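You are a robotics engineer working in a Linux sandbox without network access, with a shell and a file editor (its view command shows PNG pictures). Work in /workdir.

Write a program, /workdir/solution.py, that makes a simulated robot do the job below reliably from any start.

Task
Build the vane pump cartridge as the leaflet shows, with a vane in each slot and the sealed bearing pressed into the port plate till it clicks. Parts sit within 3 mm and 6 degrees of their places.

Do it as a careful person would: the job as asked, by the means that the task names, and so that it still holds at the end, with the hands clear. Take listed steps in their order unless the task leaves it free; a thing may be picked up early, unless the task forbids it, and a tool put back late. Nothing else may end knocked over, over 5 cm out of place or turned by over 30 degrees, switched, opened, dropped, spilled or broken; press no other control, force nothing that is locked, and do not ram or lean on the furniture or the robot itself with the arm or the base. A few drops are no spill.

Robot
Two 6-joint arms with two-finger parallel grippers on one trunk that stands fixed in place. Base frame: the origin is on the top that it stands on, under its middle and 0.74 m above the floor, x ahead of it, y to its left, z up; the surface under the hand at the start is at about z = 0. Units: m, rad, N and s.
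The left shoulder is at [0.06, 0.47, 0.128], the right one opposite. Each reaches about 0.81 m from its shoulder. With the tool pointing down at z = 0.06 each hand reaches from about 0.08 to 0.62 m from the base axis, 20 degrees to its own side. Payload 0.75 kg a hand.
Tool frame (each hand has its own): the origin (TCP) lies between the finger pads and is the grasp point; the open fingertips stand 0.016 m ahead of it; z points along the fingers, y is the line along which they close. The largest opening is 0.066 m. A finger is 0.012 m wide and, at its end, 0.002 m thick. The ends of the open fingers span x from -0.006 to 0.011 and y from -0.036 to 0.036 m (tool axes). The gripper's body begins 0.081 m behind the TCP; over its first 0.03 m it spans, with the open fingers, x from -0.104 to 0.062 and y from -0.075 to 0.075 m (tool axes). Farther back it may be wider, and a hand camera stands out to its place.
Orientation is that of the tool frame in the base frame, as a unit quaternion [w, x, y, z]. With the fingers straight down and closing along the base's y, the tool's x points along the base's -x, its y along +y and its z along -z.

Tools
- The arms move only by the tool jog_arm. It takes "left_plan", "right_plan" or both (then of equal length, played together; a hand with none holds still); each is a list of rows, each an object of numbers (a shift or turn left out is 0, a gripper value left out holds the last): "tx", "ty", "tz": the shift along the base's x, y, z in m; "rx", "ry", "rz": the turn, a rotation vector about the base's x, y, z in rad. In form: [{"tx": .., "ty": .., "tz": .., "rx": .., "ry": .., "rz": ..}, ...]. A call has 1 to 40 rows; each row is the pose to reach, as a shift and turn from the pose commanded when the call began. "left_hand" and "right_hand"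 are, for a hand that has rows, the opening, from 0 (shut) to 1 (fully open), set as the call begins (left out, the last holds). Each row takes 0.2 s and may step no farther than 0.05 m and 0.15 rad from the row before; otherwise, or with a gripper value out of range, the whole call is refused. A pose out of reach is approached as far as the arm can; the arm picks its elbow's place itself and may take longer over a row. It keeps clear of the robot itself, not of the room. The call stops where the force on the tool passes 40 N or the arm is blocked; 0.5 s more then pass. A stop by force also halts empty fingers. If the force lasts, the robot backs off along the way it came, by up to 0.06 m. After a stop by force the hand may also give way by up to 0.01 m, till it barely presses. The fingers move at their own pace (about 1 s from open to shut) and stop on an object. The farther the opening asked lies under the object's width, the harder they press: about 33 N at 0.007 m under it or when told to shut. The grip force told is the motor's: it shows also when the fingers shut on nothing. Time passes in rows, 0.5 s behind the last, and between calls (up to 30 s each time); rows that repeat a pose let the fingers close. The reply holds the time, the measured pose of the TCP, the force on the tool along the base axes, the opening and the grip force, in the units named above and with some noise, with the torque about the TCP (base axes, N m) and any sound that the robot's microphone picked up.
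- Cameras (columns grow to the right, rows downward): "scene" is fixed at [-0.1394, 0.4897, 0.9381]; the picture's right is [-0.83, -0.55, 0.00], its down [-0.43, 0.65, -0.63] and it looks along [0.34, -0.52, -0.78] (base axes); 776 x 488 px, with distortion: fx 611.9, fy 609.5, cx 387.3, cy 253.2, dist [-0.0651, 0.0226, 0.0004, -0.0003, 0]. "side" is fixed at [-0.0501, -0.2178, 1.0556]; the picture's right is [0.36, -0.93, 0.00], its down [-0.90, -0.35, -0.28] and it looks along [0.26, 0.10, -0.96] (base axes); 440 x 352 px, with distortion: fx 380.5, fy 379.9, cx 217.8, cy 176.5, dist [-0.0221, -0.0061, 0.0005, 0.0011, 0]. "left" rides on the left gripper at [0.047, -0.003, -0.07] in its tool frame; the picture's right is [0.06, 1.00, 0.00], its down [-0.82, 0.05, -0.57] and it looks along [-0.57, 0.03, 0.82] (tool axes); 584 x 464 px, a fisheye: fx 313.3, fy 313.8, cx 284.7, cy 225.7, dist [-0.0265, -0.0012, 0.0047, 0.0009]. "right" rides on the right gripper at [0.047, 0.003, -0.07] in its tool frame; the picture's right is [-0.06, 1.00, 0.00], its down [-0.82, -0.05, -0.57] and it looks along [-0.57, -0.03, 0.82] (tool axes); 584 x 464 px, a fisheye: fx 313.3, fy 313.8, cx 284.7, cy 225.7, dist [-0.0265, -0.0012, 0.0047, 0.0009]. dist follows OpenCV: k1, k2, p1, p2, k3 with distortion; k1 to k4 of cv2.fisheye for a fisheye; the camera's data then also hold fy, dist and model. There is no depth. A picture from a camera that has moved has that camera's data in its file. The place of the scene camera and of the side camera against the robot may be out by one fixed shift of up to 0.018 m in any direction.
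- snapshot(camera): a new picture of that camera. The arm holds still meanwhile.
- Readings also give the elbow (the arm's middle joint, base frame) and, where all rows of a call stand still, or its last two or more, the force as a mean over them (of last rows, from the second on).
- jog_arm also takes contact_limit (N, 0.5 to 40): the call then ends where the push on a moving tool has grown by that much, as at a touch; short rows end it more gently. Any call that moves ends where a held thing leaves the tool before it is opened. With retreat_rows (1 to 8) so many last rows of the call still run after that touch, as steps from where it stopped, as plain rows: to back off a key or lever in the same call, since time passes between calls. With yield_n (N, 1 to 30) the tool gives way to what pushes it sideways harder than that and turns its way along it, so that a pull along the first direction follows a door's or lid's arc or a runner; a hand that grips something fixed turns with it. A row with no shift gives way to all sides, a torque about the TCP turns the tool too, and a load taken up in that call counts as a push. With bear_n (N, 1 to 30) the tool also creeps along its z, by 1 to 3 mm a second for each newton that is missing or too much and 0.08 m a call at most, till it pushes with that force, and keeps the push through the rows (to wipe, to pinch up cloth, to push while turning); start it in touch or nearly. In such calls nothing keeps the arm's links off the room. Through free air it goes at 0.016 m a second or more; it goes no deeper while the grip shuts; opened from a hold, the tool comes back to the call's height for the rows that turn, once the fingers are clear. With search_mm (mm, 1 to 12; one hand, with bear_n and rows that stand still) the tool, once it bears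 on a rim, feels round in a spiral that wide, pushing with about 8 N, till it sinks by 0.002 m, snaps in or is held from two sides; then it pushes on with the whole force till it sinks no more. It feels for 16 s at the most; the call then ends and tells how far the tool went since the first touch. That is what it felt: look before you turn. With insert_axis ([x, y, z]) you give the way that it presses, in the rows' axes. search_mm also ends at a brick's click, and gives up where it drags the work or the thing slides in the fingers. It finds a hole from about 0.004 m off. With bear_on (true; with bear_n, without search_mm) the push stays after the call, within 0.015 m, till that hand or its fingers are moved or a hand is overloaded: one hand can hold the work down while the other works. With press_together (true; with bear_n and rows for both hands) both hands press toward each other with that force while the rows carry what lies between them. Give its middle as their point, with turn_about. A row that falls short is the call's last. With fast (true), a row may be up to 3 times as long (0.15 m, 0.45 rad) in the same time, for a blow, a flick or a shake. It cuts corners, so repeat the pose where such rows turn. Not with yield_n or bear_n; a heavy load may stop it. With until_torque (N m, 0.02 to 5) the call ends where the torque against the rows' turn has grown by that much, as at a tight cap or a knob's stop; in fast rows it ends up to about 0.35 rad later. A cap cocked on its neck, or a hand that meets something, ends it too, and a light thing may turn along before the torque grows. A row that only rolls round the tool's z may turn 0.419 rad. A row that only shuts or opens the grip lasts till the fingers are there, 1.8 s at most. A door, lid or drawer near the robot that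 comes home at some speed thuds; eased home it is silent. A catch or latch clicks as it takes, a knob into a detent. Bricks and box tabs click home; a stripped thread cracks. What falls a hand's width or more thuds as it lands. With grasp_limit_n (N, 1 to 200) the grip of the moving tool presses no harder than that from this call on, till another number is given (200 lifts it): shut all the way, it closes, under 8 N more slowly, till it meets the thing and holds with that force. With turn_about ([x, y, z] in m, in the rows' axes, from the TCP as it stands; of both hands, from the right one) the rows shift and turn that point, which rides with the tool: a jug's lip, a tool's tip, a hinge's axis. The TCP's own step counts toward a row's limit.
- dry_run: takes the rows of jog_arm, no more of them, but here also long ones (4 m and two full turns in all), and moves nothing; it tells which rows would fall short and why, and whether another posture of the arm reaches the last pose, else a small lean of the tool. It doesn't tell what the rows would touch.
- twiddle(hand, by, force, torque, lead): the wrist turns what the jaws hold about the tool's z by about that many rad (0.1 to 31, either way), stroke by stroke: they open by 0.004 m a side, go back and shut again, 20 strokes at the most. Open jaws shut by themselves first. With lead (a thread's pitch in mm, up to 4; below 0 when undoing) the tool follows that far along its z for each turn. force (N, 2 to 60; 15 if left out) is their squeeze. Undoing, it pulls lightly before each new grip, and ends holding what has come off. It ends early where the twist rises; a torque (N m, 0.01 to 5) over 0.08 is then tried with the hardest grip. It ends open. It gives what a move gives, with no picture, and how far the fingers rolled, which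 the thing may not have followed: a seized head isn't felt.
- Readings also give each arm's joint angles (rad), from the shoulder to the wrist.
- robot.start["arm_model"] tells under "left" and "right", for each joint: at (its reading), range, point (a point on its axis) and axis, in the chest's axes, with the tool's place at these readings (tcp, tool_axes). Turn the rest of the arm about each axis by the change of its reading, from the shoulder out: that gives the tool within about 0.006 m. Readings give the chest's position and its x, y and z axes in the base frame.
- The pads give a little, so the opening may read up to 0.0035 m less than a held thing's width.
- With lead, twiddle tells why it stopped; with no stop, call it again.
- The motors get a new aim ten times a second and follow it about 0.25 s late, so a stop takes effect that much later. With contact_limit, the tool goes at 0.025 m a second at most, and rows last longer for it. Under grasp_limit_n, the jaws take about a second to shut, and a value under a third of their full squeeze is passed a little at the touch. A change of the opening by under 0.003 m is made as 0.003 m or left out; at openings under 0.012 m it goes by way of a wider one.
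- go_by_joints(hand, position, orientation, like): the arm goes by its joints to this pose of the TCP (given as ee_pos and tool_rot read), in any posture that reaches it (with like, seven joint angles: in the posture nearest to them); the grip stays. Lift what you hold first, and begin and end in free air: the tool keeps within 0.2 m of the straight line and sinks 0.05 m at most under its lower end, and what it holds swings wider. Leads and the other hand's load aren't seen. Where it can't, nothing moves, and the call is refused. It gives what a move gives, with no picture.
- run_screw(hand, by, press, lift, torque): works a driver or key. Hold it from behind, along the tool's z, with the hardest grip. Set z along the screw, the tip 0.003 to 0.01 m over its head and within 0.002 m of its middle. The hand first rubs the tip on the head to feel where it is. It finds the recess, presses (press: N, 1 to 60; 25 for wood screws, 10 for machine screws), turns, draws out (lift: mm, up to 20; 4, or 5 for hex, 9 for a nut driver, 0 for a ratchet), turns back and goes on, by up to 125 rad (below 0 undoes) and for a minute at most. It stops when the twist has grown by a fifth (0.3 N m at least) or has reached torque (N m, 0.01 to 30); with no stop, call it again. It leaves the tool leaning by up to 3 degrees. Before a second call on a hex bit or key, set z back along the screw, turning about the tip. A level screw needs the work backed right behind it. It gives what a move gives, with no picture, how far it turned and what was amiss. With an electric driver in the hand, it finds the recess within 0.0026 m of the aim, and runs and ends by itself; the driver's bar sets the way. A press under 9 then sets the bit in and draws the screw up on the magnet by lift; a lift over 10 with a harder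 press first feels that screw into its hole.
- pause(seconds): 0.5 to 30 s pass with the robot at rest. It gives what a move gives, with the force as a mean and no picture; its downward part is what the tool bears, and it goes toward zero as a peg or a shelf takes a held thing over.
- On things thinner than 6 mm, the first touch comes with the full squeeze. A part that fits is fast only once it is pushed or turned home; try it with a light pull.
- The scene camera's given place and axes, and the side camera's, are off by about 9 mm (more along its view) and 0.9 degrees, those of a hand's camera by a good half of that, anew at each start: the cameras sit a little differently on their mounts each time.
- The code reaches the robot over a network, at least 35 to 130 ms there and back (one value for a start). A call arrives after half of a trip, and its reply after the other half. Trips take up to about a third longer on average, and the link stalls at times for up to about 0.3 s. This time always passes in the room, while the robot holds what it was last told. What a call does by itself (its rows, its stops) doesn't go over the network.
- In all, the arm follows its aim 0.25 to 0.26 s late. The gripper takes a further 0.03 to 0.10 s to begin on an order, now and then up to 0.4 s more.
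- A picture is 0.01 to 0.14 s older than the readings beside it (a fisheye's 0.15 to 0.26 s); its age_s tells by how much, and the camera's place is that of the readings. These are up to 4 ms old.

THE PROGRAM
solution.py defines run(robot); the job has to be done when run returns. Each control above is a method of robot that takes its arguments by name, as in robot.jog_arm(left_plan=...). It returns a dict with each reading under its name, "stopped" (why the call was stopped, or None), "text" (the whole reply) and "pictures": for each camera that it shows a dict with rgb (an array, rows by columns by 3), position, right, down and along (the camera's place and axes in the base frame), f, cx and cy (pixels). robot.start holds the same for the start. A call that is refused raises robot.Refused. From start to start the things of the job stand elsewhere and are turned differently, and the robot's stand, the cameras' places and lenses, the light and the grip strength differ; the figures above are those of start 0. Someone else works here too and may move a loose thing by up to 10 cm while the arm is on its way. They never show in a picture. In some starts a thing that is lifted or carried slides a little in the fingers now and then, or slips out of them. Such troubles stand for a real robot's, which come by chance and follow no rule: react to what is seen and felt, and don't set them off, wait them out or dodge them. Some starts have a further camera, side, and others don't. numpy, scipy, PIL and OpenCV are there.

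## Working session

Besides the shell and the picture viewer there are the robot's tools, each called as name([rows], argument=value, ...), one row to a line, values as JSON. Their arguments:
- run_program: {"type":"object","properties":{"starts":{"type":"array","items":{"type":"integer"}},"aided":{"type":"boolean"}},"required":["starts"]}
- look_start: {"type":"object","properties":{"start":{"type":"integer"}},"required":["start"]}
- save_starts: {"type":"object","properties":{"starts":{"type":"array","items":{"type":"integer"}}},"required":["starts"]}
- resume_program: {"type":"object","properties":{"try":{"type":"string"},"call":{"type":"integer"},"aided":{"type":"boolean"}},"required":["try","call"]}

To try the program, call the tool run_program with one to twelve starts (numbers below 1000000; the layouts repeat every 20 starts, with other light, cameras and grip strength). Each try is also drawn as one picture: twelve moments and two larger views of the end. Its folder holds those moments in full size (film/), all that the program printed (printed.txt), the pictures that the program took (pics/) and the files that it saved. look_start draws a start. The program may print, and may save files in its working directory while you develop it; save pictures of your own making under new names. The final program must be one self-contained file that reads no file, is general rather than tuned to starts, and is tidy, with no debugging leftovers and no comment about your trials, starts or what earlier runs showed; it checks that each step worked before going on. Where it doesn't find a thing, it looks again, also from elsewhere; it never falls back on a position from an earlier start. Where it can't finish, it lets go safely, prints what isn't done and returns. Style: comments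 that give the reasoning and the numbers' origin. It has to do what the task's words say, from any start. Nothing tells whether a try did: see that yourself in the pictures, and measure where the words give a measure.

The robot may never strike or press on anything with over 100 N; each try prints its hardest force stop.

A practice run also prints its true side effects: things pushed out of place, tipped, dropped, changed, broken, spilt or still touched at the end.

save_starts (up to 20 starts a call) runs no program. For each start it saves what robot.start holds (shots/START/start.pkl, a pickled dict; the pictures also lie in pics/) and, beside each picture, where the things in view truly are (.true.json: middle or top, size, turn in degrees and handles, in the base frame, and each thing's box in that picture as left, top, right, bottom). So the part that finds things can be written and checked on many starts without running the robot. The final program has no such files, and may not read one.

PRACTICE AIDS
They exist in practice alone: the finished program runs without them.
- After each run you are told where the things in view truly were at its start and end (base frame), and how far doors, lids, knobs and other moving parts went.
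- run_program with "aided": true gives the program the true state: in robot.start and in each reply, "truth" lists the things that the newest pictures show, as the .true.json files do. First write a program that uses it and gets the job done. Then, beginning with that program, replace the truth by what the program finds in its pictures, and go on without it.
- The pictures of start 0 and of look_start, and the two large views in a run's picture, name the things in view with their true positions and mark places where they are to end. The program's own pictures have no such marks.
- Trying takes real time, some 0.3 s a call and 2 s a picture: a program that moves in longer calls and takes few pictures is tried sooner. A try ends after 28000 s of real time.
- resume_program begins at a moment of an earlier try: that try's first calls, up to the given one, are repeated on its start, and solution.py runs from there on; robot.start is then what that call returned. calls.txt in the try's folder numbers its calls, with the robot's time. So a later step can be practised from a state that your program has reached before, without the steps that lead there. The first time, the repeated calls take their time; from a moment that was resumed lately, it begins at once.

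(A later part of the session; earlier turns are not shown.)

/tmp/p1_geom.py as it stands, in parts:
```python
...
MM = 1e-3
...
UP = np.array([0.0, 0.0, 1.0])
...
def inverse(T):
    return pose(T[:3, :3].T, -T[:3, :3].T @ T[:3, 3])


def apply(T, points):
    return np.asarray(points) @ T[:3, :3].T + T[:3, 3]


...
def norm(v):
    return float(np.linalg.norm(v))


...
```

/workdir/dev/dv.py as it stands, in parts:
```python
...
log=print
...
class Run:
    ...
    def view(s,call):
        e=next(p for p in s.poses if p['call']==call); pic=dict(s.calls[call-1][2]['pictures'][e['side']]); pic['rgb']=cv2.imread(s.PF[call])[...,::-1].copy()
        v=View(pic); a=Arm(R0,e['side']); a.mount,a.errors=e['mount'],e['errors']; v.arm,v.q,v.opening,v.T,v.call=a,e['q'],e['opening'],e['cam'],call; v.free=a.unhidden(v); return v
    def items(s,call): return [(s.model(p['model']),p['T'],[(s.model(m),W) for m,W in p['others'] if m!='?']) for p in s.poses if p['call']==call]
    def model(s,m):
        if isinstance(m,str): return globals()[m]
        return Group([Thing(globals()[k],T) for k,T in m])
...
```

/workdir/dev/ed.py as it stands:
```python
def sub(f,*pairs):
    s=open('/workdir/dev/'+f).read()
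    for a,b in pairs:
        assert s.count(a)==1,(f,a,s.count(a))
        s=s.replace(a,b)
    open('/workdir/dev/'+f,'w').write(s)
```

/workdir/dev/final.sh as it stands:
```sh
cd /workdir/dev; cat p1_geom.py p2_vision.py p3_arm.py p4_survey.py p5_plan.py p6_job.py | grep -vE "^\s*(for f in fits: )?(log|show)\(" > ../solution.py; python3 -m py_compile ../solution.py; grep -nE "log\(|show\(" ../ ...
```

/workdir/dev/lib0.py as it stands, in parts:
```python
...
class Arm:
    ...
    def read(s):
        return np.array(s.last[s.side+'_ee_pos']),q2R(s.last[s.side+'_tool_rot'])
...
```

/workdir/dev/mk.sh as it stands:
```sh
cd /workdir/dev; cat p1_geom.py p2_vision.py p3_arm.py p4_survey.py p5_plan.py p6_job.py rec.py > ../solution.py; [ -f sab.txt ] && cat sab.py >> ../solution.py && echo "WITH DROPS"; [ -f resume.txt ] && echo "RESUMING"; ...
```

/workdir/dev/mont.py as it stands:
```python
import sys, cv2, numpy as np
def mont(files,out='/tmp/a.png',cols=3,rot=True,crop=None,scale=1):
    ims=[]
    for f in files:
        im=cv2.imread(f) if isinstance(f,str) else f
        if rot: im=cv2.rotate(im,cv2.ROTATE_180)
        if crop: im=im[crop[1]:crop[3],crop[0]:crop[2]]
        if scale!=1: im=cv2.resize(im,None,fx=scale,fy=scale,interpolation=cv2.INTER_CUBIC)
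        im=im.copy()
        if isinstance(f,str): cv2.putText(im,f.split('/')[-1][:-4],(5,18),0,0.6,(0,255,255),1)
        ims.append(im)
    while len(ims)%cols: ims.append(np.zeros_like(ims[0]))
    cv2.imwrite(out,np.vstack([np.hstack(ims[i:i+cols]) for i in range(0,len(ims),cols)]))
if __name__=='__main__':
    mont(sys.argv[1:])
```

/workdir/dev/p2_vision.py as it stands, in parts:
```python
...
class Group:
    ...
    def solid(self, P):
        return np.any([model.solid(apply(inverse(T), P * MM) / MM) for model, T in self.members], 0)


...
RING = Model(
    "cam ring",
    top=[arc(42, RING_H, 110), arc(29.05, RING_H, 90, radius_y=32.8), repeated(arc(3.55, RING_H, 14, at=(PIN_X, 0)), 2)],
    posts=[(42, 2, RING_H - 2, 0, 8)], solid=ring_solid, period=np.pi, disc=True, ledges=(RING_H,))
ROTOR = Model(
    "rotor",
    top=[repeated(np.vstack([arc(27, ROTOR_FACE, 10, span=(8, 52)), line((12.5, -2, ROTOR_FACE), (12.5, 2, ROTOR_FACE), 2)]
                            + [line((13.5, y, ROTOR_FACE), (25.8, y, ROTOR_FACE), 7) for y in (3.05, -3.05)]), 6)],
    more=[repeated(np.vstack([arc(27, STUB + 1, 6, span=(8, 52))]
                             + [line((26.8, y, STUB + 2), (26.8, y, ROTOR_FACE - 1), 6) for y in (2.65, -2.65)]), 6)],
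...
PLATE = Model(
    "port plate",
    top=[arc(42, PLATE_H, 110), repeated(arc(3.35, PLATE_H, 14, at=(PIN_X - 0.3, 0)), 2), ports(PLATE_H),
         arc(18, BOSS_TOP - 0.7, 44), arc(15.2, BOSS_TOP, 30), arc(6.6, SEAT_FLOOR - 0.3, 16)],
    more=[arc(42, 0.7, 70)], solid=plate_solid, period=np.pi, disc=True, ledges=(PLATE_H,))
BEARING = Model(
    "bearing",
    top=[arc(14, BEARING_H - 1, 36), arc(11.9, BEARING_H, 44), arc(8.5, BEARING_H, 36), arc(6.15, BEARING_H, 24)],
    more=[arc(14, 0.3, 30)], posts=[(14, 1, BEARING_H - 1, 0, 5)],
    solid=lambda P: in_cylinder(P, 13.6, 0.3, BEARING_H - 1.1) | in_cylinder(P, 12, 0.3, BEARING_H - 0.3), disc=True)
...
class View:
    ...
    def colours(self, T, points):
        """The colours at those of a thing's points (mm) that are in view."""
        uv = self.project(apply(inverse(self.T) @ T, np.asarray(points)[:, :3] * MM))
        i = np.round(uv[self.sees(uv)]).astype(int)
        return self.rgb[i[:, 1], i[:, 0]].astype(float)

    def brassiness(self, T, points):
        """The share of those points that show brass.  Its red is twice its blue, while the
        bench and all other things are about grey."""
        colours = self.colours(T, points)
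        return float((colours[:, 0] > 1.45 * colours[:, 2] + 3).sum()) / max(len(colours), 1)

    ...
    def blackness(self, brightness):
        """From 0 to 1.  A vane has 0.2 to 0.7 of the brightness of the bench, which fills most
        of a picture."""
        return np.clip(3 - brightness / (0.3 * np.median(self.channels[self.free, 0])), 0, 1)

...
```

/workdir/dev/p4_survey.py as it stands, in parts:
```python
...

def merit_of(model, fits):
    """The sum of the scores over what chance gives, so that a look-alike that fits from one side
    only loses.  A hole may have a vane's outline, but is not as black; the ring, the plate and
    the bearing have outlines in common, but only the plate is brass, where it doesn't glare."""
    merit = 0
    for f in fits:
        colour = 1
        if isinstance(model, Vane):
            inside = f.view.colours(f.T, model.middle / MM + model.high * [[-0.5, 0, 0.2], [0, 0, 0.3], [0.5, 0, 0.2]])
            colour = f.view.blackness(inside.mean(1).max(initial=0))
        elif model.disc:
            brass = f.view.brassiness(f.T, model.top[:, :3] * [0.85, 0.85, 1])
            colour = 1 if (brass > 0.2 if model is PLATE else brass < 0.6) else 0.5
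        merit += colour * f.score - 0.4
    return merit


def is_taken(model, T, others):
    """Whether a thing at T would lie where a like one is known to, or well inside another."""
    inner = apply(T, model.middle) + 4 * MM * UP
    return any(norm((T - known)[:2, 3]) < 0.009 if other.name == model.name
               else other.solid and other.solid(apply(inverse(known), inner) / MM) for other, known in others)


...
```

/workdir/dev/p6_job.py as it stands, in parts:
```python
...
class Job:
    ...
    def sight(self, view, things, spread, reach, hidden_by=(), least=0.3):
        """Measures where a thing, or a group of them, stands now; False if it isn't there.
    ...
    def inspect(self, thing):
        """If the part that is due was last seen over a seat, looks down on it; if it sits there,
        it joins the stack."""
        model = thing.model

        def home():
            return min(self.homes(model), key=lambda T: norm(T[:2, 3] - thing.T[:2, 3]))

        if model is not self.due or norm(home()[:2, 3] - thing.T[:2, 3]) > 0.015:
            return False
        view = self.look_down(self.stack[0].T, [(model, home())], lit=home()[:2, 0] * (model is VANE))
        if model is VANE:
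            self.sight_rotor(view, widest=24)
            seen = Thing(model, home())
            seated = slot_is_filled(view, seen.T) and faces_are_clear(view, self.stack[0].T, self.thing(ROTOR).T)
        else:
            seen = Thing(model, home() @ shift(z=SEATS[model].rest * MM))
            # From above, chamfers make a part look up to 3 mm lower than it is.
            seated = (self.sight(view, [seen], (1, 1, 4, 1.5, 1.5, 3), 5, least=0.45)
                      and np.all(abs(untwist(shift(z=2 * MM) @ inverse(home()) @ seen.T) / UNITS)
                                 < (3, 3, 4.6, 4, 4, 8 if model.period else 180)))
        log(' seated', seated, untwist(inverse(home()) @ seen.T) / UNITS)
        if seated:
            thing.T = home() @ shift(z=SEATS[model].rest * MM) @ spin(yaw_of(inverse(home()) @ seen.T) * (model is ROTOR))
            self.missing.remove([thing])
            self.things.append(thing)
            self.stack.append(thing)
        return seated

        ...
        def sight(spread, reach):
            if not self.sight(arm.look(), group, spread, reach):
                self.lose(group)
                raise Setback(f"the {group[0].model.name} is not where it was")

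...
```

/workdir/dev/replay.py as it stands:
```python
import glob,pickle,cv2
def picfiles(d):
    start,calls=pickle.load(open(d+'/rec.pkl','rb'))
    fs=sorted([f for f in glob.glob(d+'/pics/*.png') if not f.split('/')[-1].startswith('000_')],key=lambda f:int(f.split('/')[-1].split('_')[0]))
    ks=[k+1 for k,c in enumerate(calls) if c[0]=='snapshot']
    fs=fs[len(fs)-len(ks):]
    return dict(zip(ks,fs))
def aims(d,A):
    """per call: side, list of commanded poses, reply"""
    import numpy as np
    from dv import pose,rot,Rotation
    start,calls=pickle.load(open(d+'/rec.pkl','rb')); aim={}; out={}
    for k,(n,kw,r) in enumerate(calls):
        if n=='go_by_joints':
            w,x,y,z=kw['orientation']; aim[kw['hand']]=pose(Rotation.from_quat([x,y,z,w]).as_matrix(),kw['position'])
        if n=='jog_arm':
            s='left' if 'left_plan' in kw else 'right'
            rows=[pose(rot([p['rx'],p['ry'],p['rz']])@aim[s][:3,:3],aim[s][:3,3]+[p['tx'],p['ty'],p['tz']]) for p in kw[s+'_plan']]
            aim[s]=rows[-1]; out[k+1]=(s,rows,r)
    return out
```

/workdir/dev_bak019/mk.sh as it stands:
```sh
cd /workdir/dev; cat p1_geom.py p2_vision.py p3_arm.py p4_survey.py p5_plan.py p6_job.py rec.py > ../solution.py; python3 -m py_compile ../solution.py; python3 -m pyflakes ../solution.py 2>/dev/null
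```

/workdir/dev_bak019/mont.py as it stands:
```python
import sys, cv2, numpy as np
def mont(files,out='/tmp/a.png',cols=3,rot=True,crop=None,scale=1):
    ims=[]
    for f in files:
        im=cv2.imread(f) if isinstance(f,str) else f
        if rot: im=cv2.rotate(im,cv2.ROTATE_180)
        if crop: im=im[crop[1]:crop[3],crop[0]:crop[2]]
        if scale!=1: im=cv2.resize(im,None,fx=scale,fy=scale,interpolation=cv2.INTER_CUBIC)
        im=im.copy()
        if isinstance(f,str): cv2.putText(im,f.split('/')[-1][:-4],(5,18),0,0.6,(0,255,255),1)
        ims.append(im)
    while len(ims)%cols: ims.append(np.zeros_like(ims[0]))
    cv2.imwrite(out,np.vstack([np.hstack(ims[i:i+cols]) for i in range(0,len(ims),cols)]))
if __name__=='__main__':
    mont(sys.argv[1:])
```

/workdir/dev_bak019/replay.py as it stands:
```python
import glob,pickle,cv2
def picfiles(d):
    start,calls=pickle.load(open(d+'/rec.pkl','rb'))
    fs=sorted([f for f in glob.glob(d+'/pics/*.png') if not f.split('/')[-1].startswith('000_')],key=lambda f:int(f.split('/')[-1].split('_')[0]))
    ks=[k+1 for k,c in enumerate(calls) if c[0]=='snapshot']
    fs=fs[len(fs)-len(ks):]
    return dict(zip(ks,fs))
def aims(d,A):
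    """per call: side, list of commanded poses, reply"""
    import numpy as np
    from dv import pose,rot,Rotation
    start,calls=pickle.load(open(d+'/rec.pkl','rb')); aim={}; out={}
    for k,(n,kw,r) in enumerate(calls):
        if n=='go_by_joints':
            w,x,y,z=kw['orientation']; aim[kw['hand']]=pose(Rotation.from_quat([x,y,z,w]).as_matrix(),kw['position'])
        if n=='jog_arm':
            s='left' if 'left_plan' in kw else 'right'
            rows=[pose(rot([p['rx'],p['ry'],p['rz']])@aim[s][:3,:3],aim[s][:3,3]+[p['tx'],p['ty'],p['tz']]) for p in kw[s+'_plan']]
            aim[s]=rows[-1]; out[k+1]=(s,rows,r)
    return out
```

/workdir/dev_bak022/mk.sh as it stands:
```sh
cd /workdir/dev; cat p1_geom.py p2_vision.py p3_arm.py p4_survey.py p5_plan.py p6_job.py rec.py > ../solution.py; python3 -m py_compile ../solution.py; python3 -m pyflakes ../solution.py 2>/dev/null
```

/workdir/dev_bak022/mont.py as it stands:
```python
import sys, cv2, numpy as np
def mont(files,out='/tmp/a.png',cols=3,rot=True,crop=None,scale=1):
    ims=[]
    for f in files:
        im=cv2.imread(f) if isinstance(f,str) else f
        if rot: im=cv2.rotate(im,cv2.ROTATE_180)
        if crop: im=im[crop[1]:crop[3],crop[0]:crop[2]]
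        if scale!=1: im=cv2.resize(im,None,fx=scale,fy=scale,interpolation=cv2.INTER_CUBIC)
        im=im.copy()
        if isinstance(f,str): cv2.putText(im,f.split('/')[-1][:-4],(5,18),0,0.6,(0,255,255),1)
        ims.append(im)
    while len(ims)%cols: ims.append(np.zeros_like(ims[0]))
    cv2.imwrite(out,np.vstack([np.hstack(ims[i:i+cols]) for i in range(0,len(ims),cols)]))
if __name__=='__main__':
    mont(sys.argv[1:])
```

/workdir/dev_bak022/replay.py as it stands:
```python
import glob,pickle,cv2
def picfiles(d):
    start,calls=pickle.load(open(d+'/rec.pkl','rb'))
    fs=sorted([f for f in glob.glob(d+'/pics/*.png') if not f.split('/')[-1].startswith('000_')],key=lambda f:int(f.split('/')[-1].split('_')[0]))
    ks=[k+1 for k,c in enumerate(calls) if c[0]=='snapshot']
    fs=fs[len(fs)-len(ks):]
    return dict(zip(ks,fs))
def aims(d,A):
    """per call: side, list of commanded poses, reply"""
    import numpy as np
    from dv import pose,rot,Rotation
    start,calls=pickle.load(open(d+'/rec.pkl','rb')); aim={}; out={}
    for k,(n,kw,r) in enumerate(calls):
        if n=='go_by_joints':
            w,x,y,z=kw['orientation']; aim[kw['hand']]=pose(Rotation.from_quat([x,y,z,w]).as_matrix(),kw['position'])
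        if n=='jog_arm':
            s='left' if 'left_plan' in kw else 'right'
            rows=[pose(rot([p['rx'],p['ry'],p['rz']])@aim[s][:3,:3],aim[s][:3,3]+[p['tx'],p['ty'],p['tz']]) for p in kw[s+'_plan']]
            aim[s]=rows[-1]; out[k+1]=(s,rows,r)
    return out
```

```bash
cd /workdir/dev; sed -n 386,424p ../runs/054_start203/log.txt | cut -c1-170; python3 see.py 054_start203 334,360 2 100 2; cp /tmp/a.png /tmp/b.png; sed -n 425,500p ../runs/054_start201/log.txt | cut -c1-170
```

```text
[325]   held port plate score 0.75 n 229 [ 0.03 -0.   -3.88 -0.1   0.05  2.71] w 35.7 y 0.2
[325]   sight fixture 9 score 0.61 n 655 [-1.58  2.69 -0.13 -0.26  0.85  0.4 ] tilt 0.3
[326] === DROP port plate [240.5   -5.42 132.73]
[329] === SETBACK dropped on purpose
[334]   sight fixture 9 score 0.70 n 204 [ 0.16 -0.46  0.04 -0.43 -0.78 -0.35] tilt 0.6
[334]   sight port plate 1 score 0.53 n 246 [ 0.31 -0.68 -5.62 -0.12 -1.36 -1.38] tilt 1.9
[334]  seated True [ 0.31 -0.68 -5.62 -0.12 -1.36 -1.38]
[334] === direct bearing [13.95 14.   10.  ] right lean 0 cost 2.0 [0.24 0.  ]
[337]   sight bearing 1 score 0.95 n 165 [ 1.92 -1.35 -1.   -0.31  0.1  -0.  ] tilt 0.3
[338]   land 0 [-0.12  0.68  0.17]
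[339]   sight bearing 1 score 0.88 n 164 [ 0.04 -0.2   6.16  0.52  0.27  0.  ] tilt 0.4
[339]  pick off [0.85 0.01 5.99 0.14 0.04 0.17]
[340]   land 1 [0.01 0.34 0.18]
[341]   sight bearing 1 score 0.83 n 164 [ 0.3   0.37  0.43  0.1  -0.54  0.  ] tilt 0.4
[341]  pick off [-0.05 -0.21  0.24  0.08  0.03  0.33]
[342]  closed 26.599999999999998 33.0 [-0.1, 1.3, 5.7]
[344]  lifted 26.599999999999998 [-1.1, 0.6, -5.9]
[345]   held bearing score 0.75 n 135 [ 0.01 -0.42 -0.03  0.37  0.07  0.  ] w 26.6 y 0.0
[347]   held bearing score 0.78 n 135 [ 0.01  0.18  0.22  0.35  0.1  -0.  ] w 26.6 y 0.1
[347]   sight fixture 10 score 0.57 n 470 [ 0.44 -1.44  3.    0.54  0.57  0.15] tilt 0.1
[348]   land 0 [-0.69  0.16  1.83]
[349]   held bearing score 0.82 n 134 [-0.01  0.07  0.08  0.14  0.05  0.  ] w 26.6 y 0.1
[349]   sight fixture 10 score 0.58 n 418 [-0.02 -0.49 -0.06 -0.05 -0.04 -0.1 ] tilt 0.1
[349]  seat off [-0.64  0.71  1.97  0.48  0.25 -0.21]
[350]   land 1 [ 0.05 -0.52 -3.29]
[351]   held bearing score 0.87 n 134 [ 0.03 -0.07 -0.02 -0.19 -0.25  0.  ] w 26.6 y 0.0
[351]   sight fixture 10 score 0.60 n 391 [-0.21 -0.85 -1.56 -0.06  0.    0.01] tilt 0.1
[351]  seat off [ 0.24 -0.04 -1.78 -0.71 -0.08 -0.1 ]
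[352]   sink 8.0 lag 1.7 [0.48 0.18] [1.4, 1.6, 2.7]
[353]   sink 9.3 lag 4.4 [0.39 0.59] [0.8, 0.8, 2.6]
[353]  at [ 0.63  1.25  9.38 -0.15 -0.17 -0.08]
[354] NOTE jog_arm None [('the right tool went since the first touch', [-0.001, -0.002, -0.0006])]
[355]  felt [  0.15   0.13 -13.91   1.2   -0.94  -2.41]
[360]   sight fixture 10 score 0.45 n 427 [-0.24  2.32 -4.32  0.22 -0.05 -0.22] tilt 0.2
[360]   sight bearing 1 score 0.90 n 128 [ -0.12  -1.3  -12.     0.42  -0.02  -0.04] tilt 0.6
[360]  seated False [ -0.12  -1.3  -11.     0.42  -0.02  -0.04]
[367]     bearing merit -0.40 [240.76  -1.74  71.79] [239.99   1.56  68.47] ['0.00'] tilt 1 ['2']
[367]     bearing merit 0.00 [240.76  -1.74   0.  ] [] [] tilt 1 []
[367]     bearing merit -0.42 [ 246.08 -103.13    0.  ] [ 245.26 -102.59   13.09] ['0.56', '0.53', '0.47'] tilt 0 ['2', '1', '2']
[405]   held port plate score 0.78 n 200 [ 0.08  0.07 -0.22  0.1  -0.36 -0.11] w 35.7 y 0.1
[405]   sight fixture 9 score 0.52 n 447 [-1.15  0.03  1.79  0.37  0.15  0.22] tilt 0.7
[406] === DROP port plate [282.9   46.69 112.58]
[408] NOTE jog_arm stopped in row 3 (right hand): the held thing left the tool; the commanded pose is now the measured one [('stopped in row 3 (right hand)', 'the held th
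[410] === SETBACK dropped on purpose
[415]   sight fixture 9 score 0.59 n 253 [-0.38 -0.92  1.22 -0.05 -0.26 -0.03] tilt 0.5
[415]   sight port plate 1 score 0.20 n 251 [ 0.61  2.23  2.01 -1.68 -0.37  0.12] tilt 1.5
[415]  seated False [0. 0. 0. 0. 0. 0.]
[424]     port plate merit -0.66 [278.68  48.68 123.85] [266.14  50.47 115.  ] ['0.22', '0.19', '0.13'] tilt 1 ['3', '1', '2']
[424]     port plate merit 0.00 [278.68  48.68   0.  ] [] [] tilt 1 []
[424]     port plate merit -0.36 [361.42  17.7    0.  ] [347.26  18.92   0.73] ['0.07'] tilt 0 ['0']
[424]     port plate merit 0.00 [318.22 -23.75   0.  ] [] [] tilt 0 []
[424]     port plate merit -0.32 [266.55 -29.69   0.  ] [258.54 -11.79  -4.81] ['0.17'] tilt 0 ['0']
[424]     port plate merit -0.50 [293.92  44.7   73.36] [288.3   44.85  87.91] ['0.25', '0.24', '0.21'] tilt 0 ['2', '2', '3']
[424]     port plate merit -0.21 [322.42  34.2   49.36] [305.72  29.09  53.23] ['0.19'] tilt 0 ['1']
[424]     port plate merit -0.23 [347.92  20.7   13.36] [335.72  23.2    9.5 ] ['0.17'] tilt 0 ['0']
[424]     port plate merit 0.15 [309.68 -13.32  13.04] [295.65  -6.17  17.35] ['0.55'] tilt 12 ['3']
[424]     port plate merit -0.23 [350.18  21.18  13.04] [321.53  15.31   6.13] ['0.17'] tilt 12 ['19']
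[424]     port plate merit -0.46 [272.18 -17.82  13.04] [252.25 -25.91  -1.65] ['0.46', '0.21', '0.13'] tilt 12 ['15', '20', '12']
[424]     port plate merit -0.23 [311.18  34.68  54.04] [300.56  39.84  61.04] ['0.36', '0.32', '0.29'] tilt 12 ['6', '22', '16']
[424]     port plate merit -0.19 [290.18  24.18  54.04] [306.01  35.11  69.93] ['0.38', '0.34', '0.30'] tilt 12 ['16', '13', '16']
[424]     port plate merit 0.24 [266.18  30.18  54.04] [279.5   49.92  45.04] ['0.64'] tilt 12 ['13']
[424]     port plate merit 1.00 [287.18  42.18  85.75] [286.24  49.57 100.45] ['0.75', '0.73', '0.72'] tilt 23 ['24', '24', '24']
[424]     port plate merit -0.48 [276.68  66.18  99.17] [284.75  59.37 102.64] ['0.24', '0.24', '0.24'] tilt 45 ['48', '45', '50']
[424]     port plate merit -0.58 [206.18  58.68 108.35] [206.48  62.08 106.84] ['0.29', '0.16'] tilt 67 ['68', '71']
[431]     port plate merit -0.17 [278.68  48.68 123.85] [284.51  43.96 104.18] ['0.47', '0.38', '0.37', '0.21'] tilt 1 ['7', '5', '4', '4']
[431]     port plate merit 0.00 [278.68  48.68   0.  ] [] [] tilt 1 []
[431]     port plate merit -0.33 [266.55 -29.69   0.  ] [258.6   -9.73  -2.89] ['0.15'] tilt 0 ['0']
[431]     port plate merit -1.00 [296.55 -22.19   0.  ] [294.07 -33.17   2.78] ['0.10', '0.08', '0.07'] tilt 0 ['0', '0', '1']
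[431]     port plate merit -0.21 [-38.66 -37.59   0.  ] [-24.54 -27.68  -7.17] ['0.37'] tilt 0 ['3']
[431]     port plate merit -0.14 [289.78  45.75  73.36] [289.03  47.02  79.9 ] ['0.44', '0.41', '0.38', '0.23'] tilt 0 ['6', '2', '3', '1']
[431]     port plate merit 0.00 [288.34  32.91  49.36] [] [] tilt 0 []
[431]     port plate merit 0.00 [286.84  20.91  13.36] [] [] tilt 0 []
[431]     port plate merit 0.00 [315.68  33.18  13.04] [] [] tilt 12 []
[431]     port plate merit 0.00 [285.68  21.18  13.04] [] [] tilt 12 []
[431]     port plate merit -0.61 [272.18 -17.82  13.04] [251.45   4.81   9.43] ['0.45', '0.15', '0.13'] tilt 12 ['40', '22', '23']
[431]     port plate merit 0.50 [285.68  33.18  54.04] [288.78  47.8   91.2 ] ['0.62', '0.54', '0.54'] tilt 12 ['19', '19', '24']
[431]     port plate merit 0.79 [302.18  51.18  68.88] [286.17  49.14  98.61] ['0.70', '0.67', '0.63', '0.38'] tilt 34 ['24', '24', '24', '26']
[431]     port plate merit -0.20 [236.18  76.68  84.35] [244.79  79.35  81.94] ['0.56', '0.37', '0.35'] tilt 67 ['72', '69', '73']
[431]     port plate merit 1.65 [290.18  48.18  85.75] [285.88  48.96  99.03] ['0.86', '0.86', '0.79', '0.75'] tilt 23 ['24', '24', '24', '24']
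[431]     port plate merit -0.35 [237.68  79.68 108.35] [267.14  45.21  95.99] ['0.34', '0.33', '0.18'] tilt 67 ['57', '46', '57']
[431]     port plate merit -1.15 [215.18  49.68 108.35] [213.56  60.93 101.86] ['0.36', '0.30', '0.12', '0.12'] tilt 67 ['71', '72', '76', '68']
[431] === found port plate [41.98 42.   19.  ] merit 1.65 [285.88  48.96  99.03  22.39  -9.92  11.41]
[431] === direct port plate [41.98 42.   19.  ] left lean 10 cost 2.5 [0.29 0.05]
[434]   sight port plate 1 score 0.76 n 264 [ 1.46  1.19  0.56 -1.37  0.02 -0.19] tilt 25.7
[435]   land 0 [ 0.56 -2.06  3.2 ]
[436]   sight port plate 1 score 0.72 n 243 [-0.32  0.11  0.57  0.3   0.2   0.69] tilt 25.5
[436]  pick off [ 1.13 -0.87 -2.96 -0.5   0.46  0.9 ]
[437]   land 1 [-0.36  0.19 -2.34]
[438]   sight port plate 1 score 0.54 n 226 [ 0.12  0.42  0.01  2.07 -1.5   0.32] tilt 23.0
[438]  pick off [ 0.89  0.95  2.22  0.64 -2.37  0.54]
[439]   land 2 [-0.12 -0.73 -0.83]
[440]   sight port plate 1 score 0.29 n 220 [ 0.79  1.17 -0.94 -0.72  0.05  0.84] tilt 23.6
[440] === SETBACK the port plate is not where it was
[444]   sight fixture 9 score 0.74 n 242 [ 2.22 -0.59 -0.06 -0.05 -1.05  0.15] tilt 0.7
[444]   sight port plate 1 score 0.42 n 258 [ 0.8   2.01  6.82  0.16  1.84 -0.08] tilt 1.2
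[444]  seated False [0. 0. 0. 0. 0. 0.]
[451]     port plate merit 0.68 [284.91  46.74  99.18] [285.57  48.37  84.51] ['0.74', '0.74', '0.41'] tilt 23 ['1', '1', '7']
[451]     port plate merit 0.00 [284.91  46.74   0.  ] [] [] tilt 23 []
[451]     port plate merit 0.00 [313.13 -22.08   0.  ] [] [] tilt 0 []
[451]     port plate merit -0.28 [257.9  -22.69   0.  ] [256.48  -3.76  -4.55] ['0.25'] tilt 0 ['0']
[451]     port plate merit -0.35 [355.46  20.46   0.  ] [346.4   20.41   3.15] ['0.10'] tilt 0 ['1']
[451]     port plate merit 1.02 [286.4   49.31  86.28] [286.12  48.42  84.28] ['0.77', '0.75', '0.70'] tilt 0 ['1', '1', '0']
[451]     port plate merit 0.00 [284.9   37.31  49.28] [] [] tilt 0 []
[451]     port plate merit -0.30 [266.9   -0.19  13.28] [255.12   5.13  18.16] ['0.20'] tilt 0 ['1']
[451]     port plate merit -0.05 [257.41   8.74  20.75] [245.69  39.47  20.3 ] ['0.35'] tilt 23 ['27']
[451]     port plate merit 0.00 [278.41   5.74  27.88] [] [] tilt 34 []
[451]     port plate merit 0.00 [312.91   1.24  20.75] [] [] tilt 23 []
[451]     port plate merit 0.33 [285.91  37.24  61.75] [286.09  47.91  83.45] ['0.64', '0.45', '0.43'] tilt 23 ['1', '6', '9']
[451]     port plate merit 0.04 [306.91  53.74  54.04] [286.41  50.37  76.74] ['0.48', '0.42', '0.33'] tilt 12 ['12', '17', '13']
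[451]     port plate merit -0.56 [236.41  80.74  84.35] [237.72  82.71  80.95] ['0.26', '0.21'] tilt 67 ['70', '68']
[451]     port plate merit 1.02 [284.41  46.24  78.04] [286.14  48.4   84.36] ['0.77', '0.75', '0.70'] tilt 12 ['1', '1', '0']
[451]     port plate merit -0.24 [287.41  50.74  99.17] [285.4   47.35  90.45] ['0.42', '0.30', '0.23'] tilt 45 ['37', '26', '37']
[451]     port plate merit -0.43 [305.41  71.74  92.88] [293.8   68.11  97.22] ['0.35', '0.24', '0.18'] tilt 34 ['35', '38', '35']
[460]     port plate merit 1.78 [284.91  46.74  99.18] [285.8   47.93  83.05] ['0.88', '0.84', '0.83', '0.82'] tilt 23 ['1', '1', '1', '1']
[460]     port plate merit 0.00 [284.91  46.74   0.  ] [] [] tilt 23 []
```

View /tmp/b.png

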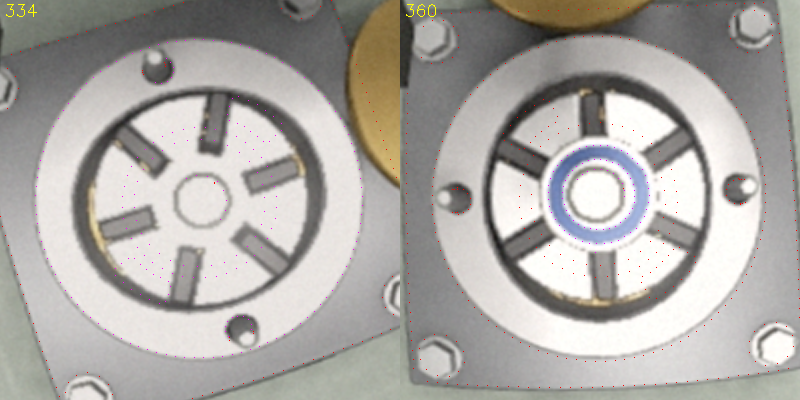

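```bash
cd /workdir/dev; cat dv.py | head -80; sed -n 500,520p ../runs/054_start201/log.txt | cut -c1-150
```

```text
import pickle, json, glob, time, os
for _f in ('p1_geom','p2_vision','p3_arm','p4_survey','p5_plan','p6_job'):
    _p=f'/workdir/dev/{_f}.py'
    if os.path.exists(_p): exec(compile(open(_p).read(),_p,'exec'))
from mont import mont
log=print
show=lambda *a,**k:None
FLAT,EDGE=FLAT_VANE,EDGEWISE_VANE
np.set_printoptions(suppress=True,precision=2,linewidth=170)
def start(i): return pickle.load(open(f'/workdir/shots/{i}/start.pkl','rb'))
def truth(i):
    th={}
    for f in glob.glob(f'/workdir/shots/{i}/pics/*.true.json'):
        for t in json.load(open(f))['things']: th[(t['name'],tuple(t['centre']))]=t
    return list(th.values())
def overlay(v,items,sc=2,half=None,others=()):
    im=cv2.resize(v.rgb[...,::-1],None,fx=sc,fy=sc,interpolation=cv2.INTER_CUBIC); U=[]
    for k,(m,T) in enumerate(items):
        P,uv,n=visible_edges(v,m,T,[o for o in list(items)+list(others) if o[1] is not T]); U.append(uv)
        for p in uv: cv2.circle(im,tuple(np.round((p+.5)*sc-.5).astype(int)),1,[(0,0,255),(255,0,255),(0,255,255),(255,255,0)][k%4],-1)
    if half:
        uv=U[0] if len(U[0]) else np.array([[292,232]]); c=np.round((uv.min(0)+uv.max(0))/2*sc).astype(int); H=half*sc
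        im=cv2.copyMakeBorder(im,H,H,H,H,cv2.BORDER_CONSTANT)[c[1]:c[1]+2*H,c[0]:c[0]+2*H]
    return im
FX={0:(.24,0),3:(.24,0),5:(.24,-.1),11:(.29,-.05),13:(.24,.05),15:(.24,.1),19:(.29,.1),9:(.29,.15),12:(.29,.15),16:(.29,.15),17:(.29,.15),18:(.29,.15)}
class R0: start=None
def load(f,arm=None):
    d=pickle.load(open(f,'rb'))
    if arm is None:
        if R0.start is None: R0.start=start(0)
        arm=Arm(R0,d['side'])
    v=View(d['picture']); arm.mount=d['mount']; v.q,v.opening=d['q'],d['opening']; v.T=arm.tool_at(v.q)@arm.mount; v.free=arm.unhidden(v); v.arm=arm; return v
def bundle(build,p0,views,poses,free,rounds=(3,2,1.5),others=None):
    """refine params 'free' of build(p) and per-view poses"""
    p=dict(p0); poses=list(poses)
    for r in rounds:
        m=build(p); data=[]
        for i,(v,T) in enumerate(zip(views,poses)):
            eye=inverse(inverse(v.T)@T)[:3,3]/MM; E=m.outline(eye)
            P,uv,n=visible_edges(v,m,T,others[i] if others else ())
            idx=np.array([np.argmin(((E[:,:3]*MM-x)**2).sum(1)) for x in P]); off,w=v.nearest_edges(uv,n,r)
            data.append((v,inverse(v.T)@T,eye,idx,n,(uv*n).sum(1)+off,w))
        def res(x):
            q=dict(p); q.update({k:p[k]+x[i] for i,k in enumerate(free)}); mm=build(q); o=len(free)
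            return np.concatenate([((v.project(apply(C@twist(x[o+6*i:o+6*i+6]*np.repeat([MM,DEG],3)),mm.outline(eye)[idx,:3]*MM))*n).sum(1)-t)*w for i,(v,C,eye,idx,n,t,w) in enumerate(data)]+[x[:o]*.1])
        s=least_squares(res,np.zeros(len(free)+6*len(views)),loss='cauchy',f_scale=.5,max_nfev=8)
        p.update({k:p[k]+s.x[i] for i,k in enumerate(free)}); o=len(free)
        poses=[T@twist(s.x[o+6*i:o+6*i+6]*np.repeat([MM,DEG],3)) for i,T in enumerate(poses)]
        print('cost %.1f'%s.cost,{k:round(float(p[k]),2) for k in free})
    return p,poses
from replay import picfiles
class Run:
    def __init__(s,name):
        s.d=glob.glob(f'/workdir/runs/{name}*')[0]; s.start,s.calls=pickle.load(open(s.d+'/rec.pkl','rb')); s.PF=picfiles(s.d); s.poses=pickle.load(open(s.d+'/poses.pkl','rb'))
        if R0.start is None: R0.start=start(0)
    def view(s,call):
        e=next(p for p in s.poses if p['call']==call); pic=dict(s.calls[call-1][2]['pictures'][e['side']]); pic['rgb']=cv2.imread(s.PF[call])[...,::-1].copy()
        v=View(pic); a=Arm(R0,e['side']); a.mount,a.errors=e['mount'],e['errors']; v.arm,v.q,v.opening,v.T,v.call=a,e['q'],e['opening'],e['cam'],call; v.free=a.unhidden(v); return v
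    def items(s,call): return [(s.model(p['model']),p['T'],[(s.model(m),W) for m,W in p['others'] if m!='?']) for p in s.poses if p['call']==call]
    def model(s,m):
        if isinstance(m,str): return globals()[m]
        return Group([Thing(globals()[k],T) for k,T in m])
def job_at(f):
    d=pickle.load(open(f,'rb')); things={}
    if R0.start is None: R0.start=start(0)
    job=Job(R0)
    for k,v in d['things'].items():
        things[k]=Thing(globals()[v['model']],v['T'])
    arms={a.side:a for a in job.arms}
    unpack=lambda o:([unpack(x) for x in o] if isinstance(o,list) else things[o[1]] if isinstance(o,tuple) and o[0]=='thing' else arms[o[1]] if isinstance(o,tuple) and o[0]=='arm' else o)
    vars(job).update({k:unpack(v) for k,v in d['job'].items()})
    for s,a in arms.items(): vars(a).update(d['arms'][s]); a.reply=d['replies'][s]
    return job
def raw_view(R,job,call):
    """any snapshot of a run, posed with the job's calibration"""
    side=R.calls[call-1][1]['camera']; arm=next(a for a in job.arms if a.side==side)
    arm.reply=next(c[2] for c in R.calls[:call][::-1] if c[0]!='snapshot' and not isinstance(c[2],str) and side+'_ee_pos' in c[2])
    pic=dict(R.calls[call-1][2]['pictures'][side]); pic['rgb']=cv2.imread(R.PF[call])[...,::-1].copy()
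    v=View(pic); v.q,v.opening,v.arm,v.T,v.call=arm.q,arm.opening,arm,arm.tool@arm.mount,call; v.free=arm.unhidden(v); return v
[460]     port plate merit 0.00 [284.91  46.74   0.  ] [] [] tilt 23 []
[460]     port plate merit -0.24 [291.23 -40.93   0.  ] [292.92 -19.87  -5.64] ['0.16'] tilt 0 ['0']
[460]     port plate merit -0.49 [356.01   2.35   0.  ] [338.35  -2.19  -6.82] ['0.20', '0.11'] tilt 0 ['2', '1']
[460]     port plate merit -0.73 [289.73 -64.93   0.  ] [290.26 -57.9   -0.86] ['0.35', '0.12', '0.12'] tilt 0 ['1', '1', '2']
[460]     port plate merit 1.77 [284.79  49.03  86.28] [285.8   47.93  83.05] ['0.87', '0.84', '0.83', '0.82'] tilt 0 ['1', '1', '1', '1']
[460]     port plate merit 0.00 [281.79  34.03  49.28] [] [] tilt 0 []
[460]     port plate merit 0.03 [282.23   8.57  49.28] [287.83  28.13  48.27] ['0.43'] tilt 0 ['1']
[460]     port plate merit -0.20 [284.41 -21.26  20.75] [278.95  -2.01  10.59] ['0.20'] tilt 23 ['22']
[460]     port plate merit 0.13 [336.91   5.74  13.04] [300.33  13.52   7.14] ['0.53'] tilt 12 ['4']
[460]     port plate merit 0.00 [290.41  16.24  20.75] [] [] tilt 23 []
[460]     port plate merit 1.66 [287.41  16.24  54.04] [286.35  45.56  82.96] ['0.85', '0.83', '0.82', '0.76'] tilt 12 ['0', '2', '0', '10']
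[460]     port plate merit 0.00 [281.41  37.24  54.04] [] [] tilt 12 []
[460]     port plate merit 1.65 [305.41  32.74  54.04] [286.38  45.51  82.92] ['0.84', '0.82', '0.82', '0.75'] tilt 12 ['0', '0', '1', '9']
[460]     port plate merit 1.64 [285.91  44.74  78.04] [286.38  45.48  82.88] ['0.84', '0.82', '0.82', '0.75'] tilt 12 ['0', '1', '0', '9']
[460]     port plate merit 1.60 [284.41  47.74  99.17] [286.37  45.62  83.02] ['0.85', '0.83', '0.82', '0.71'] tilt 45 ['0', '0', '1', '9']
[460]     port plate merit -1.20 [200.41  98.74 108.35] [203.87  97.68  99.86] ['0.41', '0.17', '0.13', '0.10'] tilt 67 ['70', '70', '71', '72']
[470]     port plate merit 1.23 [284.91  46.74  99.18] [286.86  50.05  82.91] ['0.82', '0.81', '0.79'] tilt 23 ['1', '1', '0']
[470]     port plate merit 0.00 [284.91  46.74   0.  ] [] [] tilt 23 []
[470]     port plate merit -0.16 [337.93 129.36   0.  ] [318.87 129.28  -4.69] ['0.24'] tilt 0 ['1']
[470]     port plate merit 0.00 [290.29 120.5    0.  ] [] [] tilt 0 []
[470]     port plate merit -0.96 [ 412.93 -326.65    0.  ] [ 417.14 -331.24   -6.32] ['0.19', '0.17', '0.12'] tilt 0 ['2', '1', '0']
```

```bash
cd /workdir/dev; cat > t68.py <<'E'
from dv import *
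import re,sys
out={}
for d in sorted(glob.glob('/workdir/runs/0[345]*')):
    if not os.path.exists(d+'/poses.pkl') or not os.path.exists(d+'/log.txt'): continue
    name=os.path.basename(d)
    calls=[int(m) for m in re.findall(r'^\[(\d+)\]\s+seated True',open(d+'/log.txt').read(),re.M)]
    try: R=Run(name)
    except Exception as e: continue
    for c in calls:
        try:
            it=[(m,T) for m,T,o in R.items(c) if m in (RING,PLATE,BEARING)]
            rot_=[(m,T) for m,T,o in R.items(c) if m is ROTOR and len(o)<12]
        except KeyError: continue
        if not it: continue
        try: v=R.view(c)
        except Exception: continue
        m,T=it[-1]
        out.setdefault(m.name,[]).append((round(v.brassiness(T,m.top[:,:3]*[.85,.85,1]),2),name,c))
for k,v in out.items():
    v.sort(); print(k,len(v),v[:6],v[-4:])
E
python3 t68.py
```

```text
cam ring 44 [(0.01, '051_start285', 89), (0.01, '052_start218', 75), (0.11, '042_start41', 108), (0.11, '050_start102', 117), (0.13, '050_start245', 93), (0.13, '052_start210', 81)] [(0.36, '050_start243', 90), (0.36, '051_start212', 71), (0.36, '051_start247', 78), (0.38, '034_start83', 85)]
port plate 42 [(0.0, '054_start203', 334), (0.23, '051_start223', 336), (0.25, '051_start285', 319), (0.28, '044_start103', 298), (0.28, '050_start102', 487), (0.29, '052_start218', 351)] [(0.58, '052_start226', 366), (0.59, '037_start93', 314), (0.6, '053_start256', 270), (0.63, '037_start86', 356)]
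bearing 41 [(0.0, '034_start80', 348), (0.0, '034_start81', 402), (0.0, '034_start82', 456), (0.0, '034_start83', 375), (0.0, '034_start85', 334), (0.0, '034_start91', 334)] [(0.0, '052_start273', 361), (0.0, '053_start256', 295), (0.0, '054_start202', 612), (0.0, '054_start204', 427)]
```

```bash
cd /workdir/dev; PYTHONPATH=. python3 - <<'E'
from ed import sub
sub('p4_survey.py',
('''def merit_of(model, fits):
    """The sum of the scores over what chance gives, so that a look-alike that fits from one side
    only loses.  A hole may have a vane's outline, but is not as black; the ring, the plate and
    the bearing have outlines in common, but only the plate is brass, where it doesn't glare."""
    merit = 0
    for f in fits:
        colour = 1
        if isinstance(model, Vane):
            inside = f.view.colours(f.T, model.middle / MM + model.high * [[-0.5, 0, 0.2], [0, 0, 0.3], [0.5, 0, 0.2]])
            colour = f.view.blackness(inside.mean(1).max(initial=0))
        elif model.disc:
            brass = f.view.brassiness(f.T, model.top[:, :3] * [0.85, 0.85, 1])
            colour = 1 if (brass > 0.2 if model is PLATE else brass < 0.6) else 0.5
        merit += colour * f.score - 0.4
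    return merit


def is_taken(model, T, others):
    """Whether a thing at T would lie where a like one is known to, or well inside another."""
    inner = apply(T, model.middle) + 4 * MM * UP
    return any(norm((T - known)[:2, 3]) < 0.009 if other.name == model.name
               else other.solid and other.solid(apply(inverse(known), inner) / MM) for other, known in others)
''','''def colour_match(view, model, T):
    """From 0 to 1.  A hole may have a vane's outline, but is not as black; the ring, the plate and
    the bearing have outlines in common, but only the plate is brass: in a glare, a fifth of it."""
    if isinstance(model, Vane):
        inside = view.colours(T, model.middle / MM + model.high * [[-0.5, 0, 0.2], [0, 0, 0.3], [0.5, 0, 0.2]])
        return view.blackness(inside.mean(1).max(initial=0))
    brass = view.brassiness(T, model.top[:, :3] * [0.85, 0.85, 1]) * model.disc
    return 1 if (brass > 0.1 if model is PLATE else brass < 0.6) else 0.5


def merit_of(model, fits):
    """The sum of the scores over what chance gives, so that a look-alike that fits from one side
    only loses."""
    return sum(colour_match(f.view, model, f.T) * f.score - 0.4 for f in fits)


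def is_taken(model, T, others):
    """Whether a thing at T would lie where a like one is known to, or for the most part well
    inside another."""
    inner = apply(T, model.middle + (model.top[:, :3] * MM - model.middle) * [0.7, 0.7, 0]) + 4 * MM * UP
    return any(norm((T - known)[:2, 3]) < 0.009 if other.name == model.name
               else other.solid and other.solid(apply(inverse(known), inner) / MM).mean() > 0.5 for other, known in others)
'''))
sub('p6_job.py',
('''            seated = (self.sight(view, [seen], (1, 1, 4, 1.5, 1.5, 3), 5, least=0.45)
''','''            seated = (self.sight(view, [seen], (1, 1, 4, 1.5, 1.5, 3), 5, least=0.45) and colour_match(view, model, seen.T) == 1
'''))
E
cat > t69.py <<'E'
from dv import *
import re,sys
out={}
for d in sorted(glob.glob('/workdir/runs/0[2345]*')):
    if not os.path.exists(d+'/poses.pkl') or not os.path.exists(d+'/log.txt'): continue
    name=os.path.basename(d); L=open(d+'/log.txt').read()
    calls=[int(m) for m in re.findall(r'^\[(\d+)\]\s+sight rotor 1 .*\n\[\d+\]\s+seated True',L,re.M)]
    try: R=Run(name)
    except Exception as e: continue
    for c in calls:
        try: it=[(m,T) for m,T,o in R.items(c) if m is ROTOR]; v=R.view(c)
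        except Exception: continue
        m,T=it[-1]
        out.setdefault(m.name,[]).append((round(v.brassiness(T,m.top[:,:3]*[.85,.85,1]),2),name,c))
for k,v in out.items():
    v.sort(); print(k,len(v),v[:6],v[-4:])
E
python3 t69.py; ls ../runs/054_start201/state_* | tr '\n' ' '; ls ../runs/054_start203/state_3* | tr '\n' ' '
```

```text
rotor 86 [(0.0, '025_start41', 107), (0.0, '028_start74', 103), (0.0, '042_start41', 137), (0.0, '050_start217', 102), (0.0, '052_start218', 103), (0.01, '024_start41', 115)] [(0.22, '029_start70', 116), (0.22, '051_start247', 108), (0.24, '024_start43', 106), (0.24, '034_start80', 104)]
../runs/054_start201/state_124.pkl ../runs/054_start201/state_127.pkl ../runs/054_start201/state_152.pkl ../runs/054_start201/state_155.pkl ../runs/054_start201/state_178.pkl ../runs/054_start201/state_181.pkl ../runs/054_start201/state_200.pkl ../runs/054_start201/state_225.pkl ../runs/054_start201/state_228.pkl ../runs/054_start201/state_248.pkl ../runs/054_start201/state_276.pkl ../runs/054_start201/state_279.pkl ../runs/054_start201/state_300.pkl ../runs/054_start201/state_325.pkl ../runs/054_start201/state_328.pkl ../runs/054_start201/state_353.pkl ../runs/054_start201/state_380.pkl ../runs/054_start201/state_383.pkl ../runs/054_start201/state_389.pkl ../runs/054_start201/state_412.pkl ../runs/054_start201/state_43.pkl ../runs/054_start201/state_431.pkl ../runs/054_start201/state_441.pkl ../runs/054_start201/state_50.pkl ../runs/054_start201/state_57.pkl ../runs/054_start201/state_90.pkl ../runs/054_start201/state_93.pkl ../runs/054_start203/state_302.pkl ../runs/054_start203/state_305.pkl ../runs/054_start203/state_311.pkl ../runs/054_start203/state_331.pkl ../runs/054_start203/state_334.pkl ../runs/054_start203/state_357.pkl 
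```

```bash
cd /workdir/dev; rm -f sab.txt; echo /workdir/runs/054_start201/state_441.pkl > resume.txt; sh mk.sh
```

```text
RESUMING
```

resume_program(try="054_start201", call=441)

```text
start 201: the program ran to its end; ended at 1403 s after 102 calls; force stops 0; side effects: none; picture: runs/055_start201/film.png
truly, at the start (base frame, m): cam ring middle [0.343, 0.204, 0.012], turned -156.0 degrees; slotted rotor middle [0.184, 0.051, 0.036], turned -18.0 degrees; carbon vane middle [0.271, -0.125, 0.016], turned -11.0 degrees; carbon vane middle [0.265, -0.156, 0.016], turned -11.0 degrees; carbon vane middle [0.259, -0.188, 0.016], turned -11.0 degrees; carbon vane middle [0.252, -0.219, 0.016], turned -11.0 degrees; carbon vane middle [0.246, -0.25, 0.016], turned -11.0 degrees; carbon vane middle [0.239, -0.282, 0.016], turned -11.0 degrees; port plate middle [0.376, -0.09, 0.01], turned 80.0 degrees; sealed bearing middle [0.424, -0.331, 0.005], turned 16.0 degrees; vane rack middle [0.255, -0.203, 0.006], turned -101.0 degrees; leaflet middle [0.627, 0.144, 0.133], turned -88.0 degrees; rotor block middle [0.32, 0.335, 0.008], turned -90.0 degrees
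truly, at the end (base frame, m): cam ring middle [0.285, 0.05, 0.058], turned -90.0 degrees; slotted rotor middle [0.285, 0.05, 0.068], turned 159.0 degrees; carbon vane middle [0.288, 0.03, 0.058], turned 99.0 degrees; port plate middle [0.285, 0.05, 0.08], turned 90.0 degrees; sealed bearing middle [0.285, 0.05, 0.09], turned -169.0 degrees; rotor block middle [0.32, 0.335, 0.008], turned -90.0 degrees; vane rack middle [0.253, -0.211, 0.006], turned -102.0 degrees
Done: all parts are seen in their seats, and the bearing has clicked home.
```

```bash
cd /workdir/dev; rm -f resume.txt; sed -n 1,80p ../runs/055_start201/log.txt | grep -v merit | cut -c1-160 | head -50; cp -r /workdir/dev /workdir/dev_bak055
```

```text
[3]   sight fixture 9 score 0.72 n 241 [ 2.22 -0.18 -0.39  0.25 -0.85  0.19] tilt 0.6
[3]   sight port plate 1 score 0.52 n 258 [ 1.41  1.74  8.46 -0.89  0.12  0.64] tilt 0.5
[3]  seated False [ 1.41  1.74  8.46 -0.89  0.12  0.64]
[17] === direct port plate [41.98 42.   19.  ] left lean 0 cost 0.0 [0.29 0.05]
[20]   sight port plate 1 score 0.79 n 273 [-0.17  0.51  0.97 -0.68 -0.48  0.54] tilt 0.8
[21]   land 0 [ 0.72 -2.07  0.06]
[22]   sight port plate 1 score 0.76 n 255 [ 0.04 -0.31  0.34  1.04  0.12 -0.27] tilt 0.5
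[22]  pick off [ 0.25  2.5   0.28 -0.4   0.28  0.21]
[23]   land 1 [ 0.18  0.07 -0.34]
[24]   sight port plate 1 score 0.73 n 245 [-0.1   0.38  0.22 -0.41 -0.57 -0.77] tilt 0.9
[24]  pick off [ 0.08 -0.37  0.56 -0.13 -0.03 -0.93]
[25]  closed 35.49999999999999 33.0 [-1.3, 2.1, 4.3]
[27]  lifted 35.49999999999999 [0.4, -1.4, -9.0]
[28]   held port plate score 0.76 n 221 [-0.07  0.04 -0.04  0.63  0.12 -0.08] w 35.5 y -0.2
[30]   held port plate score 0.78 n 221 [ 0.   -0.   -0.04  0.06 -0.06 -0.04] w 35.5 y -0.3
[30]   sight fixture 9 score 0.54 n 623 [-1.99  0.2  -1.2  -0.76  0.89  0.54] tilt 0.5
[31]   land 0 [-0.35 -1.36 -3.89]
[32]   held port plate score 0.72 n 221 [ 0.01 -0.01  0.02  0.04  0.06  0.1 ] w 35.5 y -0.3
[32]   sight fixture 9 score 0.50 n 168 [ 0.86  0.15 -0.4   0.38 -0.25 -0.02] tilt 0.2
[32]  seat off [-0.02  2.   -3.47 -0.3   0.43 -0.25]
[33]   land 1 [ 1.06 -0.34 -0.59]
[34]   held port plate score 0.70 n 221 [ 0.    0.01 -0.01 -0.18 -0.03 -0.09] w 35.5 y -0.2
[34]   sight fixture 9 score 0.56 n 158 [-0.03 -0.2  -1.56 -0.01 -0.41  0.14] tilt 0.2
[34]  seat off [-0.18  0.5   0.96 -0.24  0.24 -0.12]
[35]   sink 8.0 lag 0.0 [0.03 0.01] [0.5, -0.2, 0.4]
[36]   sink 8.0 lag -0.2 [ 0.   -0.14] [1.6, -1.2, 1.1]
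[37]   sink 8.0 lag -0.8 [-0.02 -0.18] [1.1, -0.8, 0.9]
[38]   sink 8.0 lag -0.9 [ 0.14 -0.23] [1.2, -0.7, 0.8]
[39]   sink 10.0 lag 5.3 [ 0.33 -0.29] [2.5, -4.3, 9.7]
[39]  at [ 0.37  0.46  2.34 -0.12  0.35 -0.23]
[44]   sight fixture 9 score 0.61 n 333 [ 0.63 -0.02  3.72 -0.09  1.21 -0.46] tilt 1.0
[44]   sight port plate 1 score 0.85 n 247 [-1.66  0.32 -2.09 -0.26 -2.25 -1.71] tilt 1.3
[44]  seated True [-1.66  0.32 -2.09 -0.26 -2.25 -1.71]
[44] === direct bearing [13.95 14.   10.  ] right lean 20 cost 2.9 [0.28 0.05]
[49]   sight bearing 1 score 0.98 n 165 [-3.09 -2.98  2.25 -0.45  0.1   0.  ] tilt 0.5
[50]   land 0 [ 0.49 -0.07  1.18]
[51]   sight bearing 1 score 0.99 n 160 [-0.41  3.14  4.32  1.4  -0.26  0.  ] tilt 1.0
[51]  pick off [ 1.98 -0.9   4.04 -0.07 -0.08  0.2 ]
[52]   land 1 [ 0.55  0.75 -0.24]
[53]   sight bearing 1 score 0.92 n 157 [ 0.17 -0.48  1.06 -0.8   0.03 -0.  ] tilt 0.2
[53]  pick off [-1.62 -0.38  0.79  0.11 -0.13  0.02]
[54]   land 2 [-0.32 -0.15 -0.1 ]
[55]   sight bearing 1 score 0.92 n 158 [-0.03  0.24 -0.12  0.25 -0.15 -0.  ] tilt 0.5
[55]  pick off [ 0.37  0.29  0.11  0.22 -0.05 -0.13]
[56]  closed 26.599999999999998 32.8 [-0.9, -1.4, 4.6]
```

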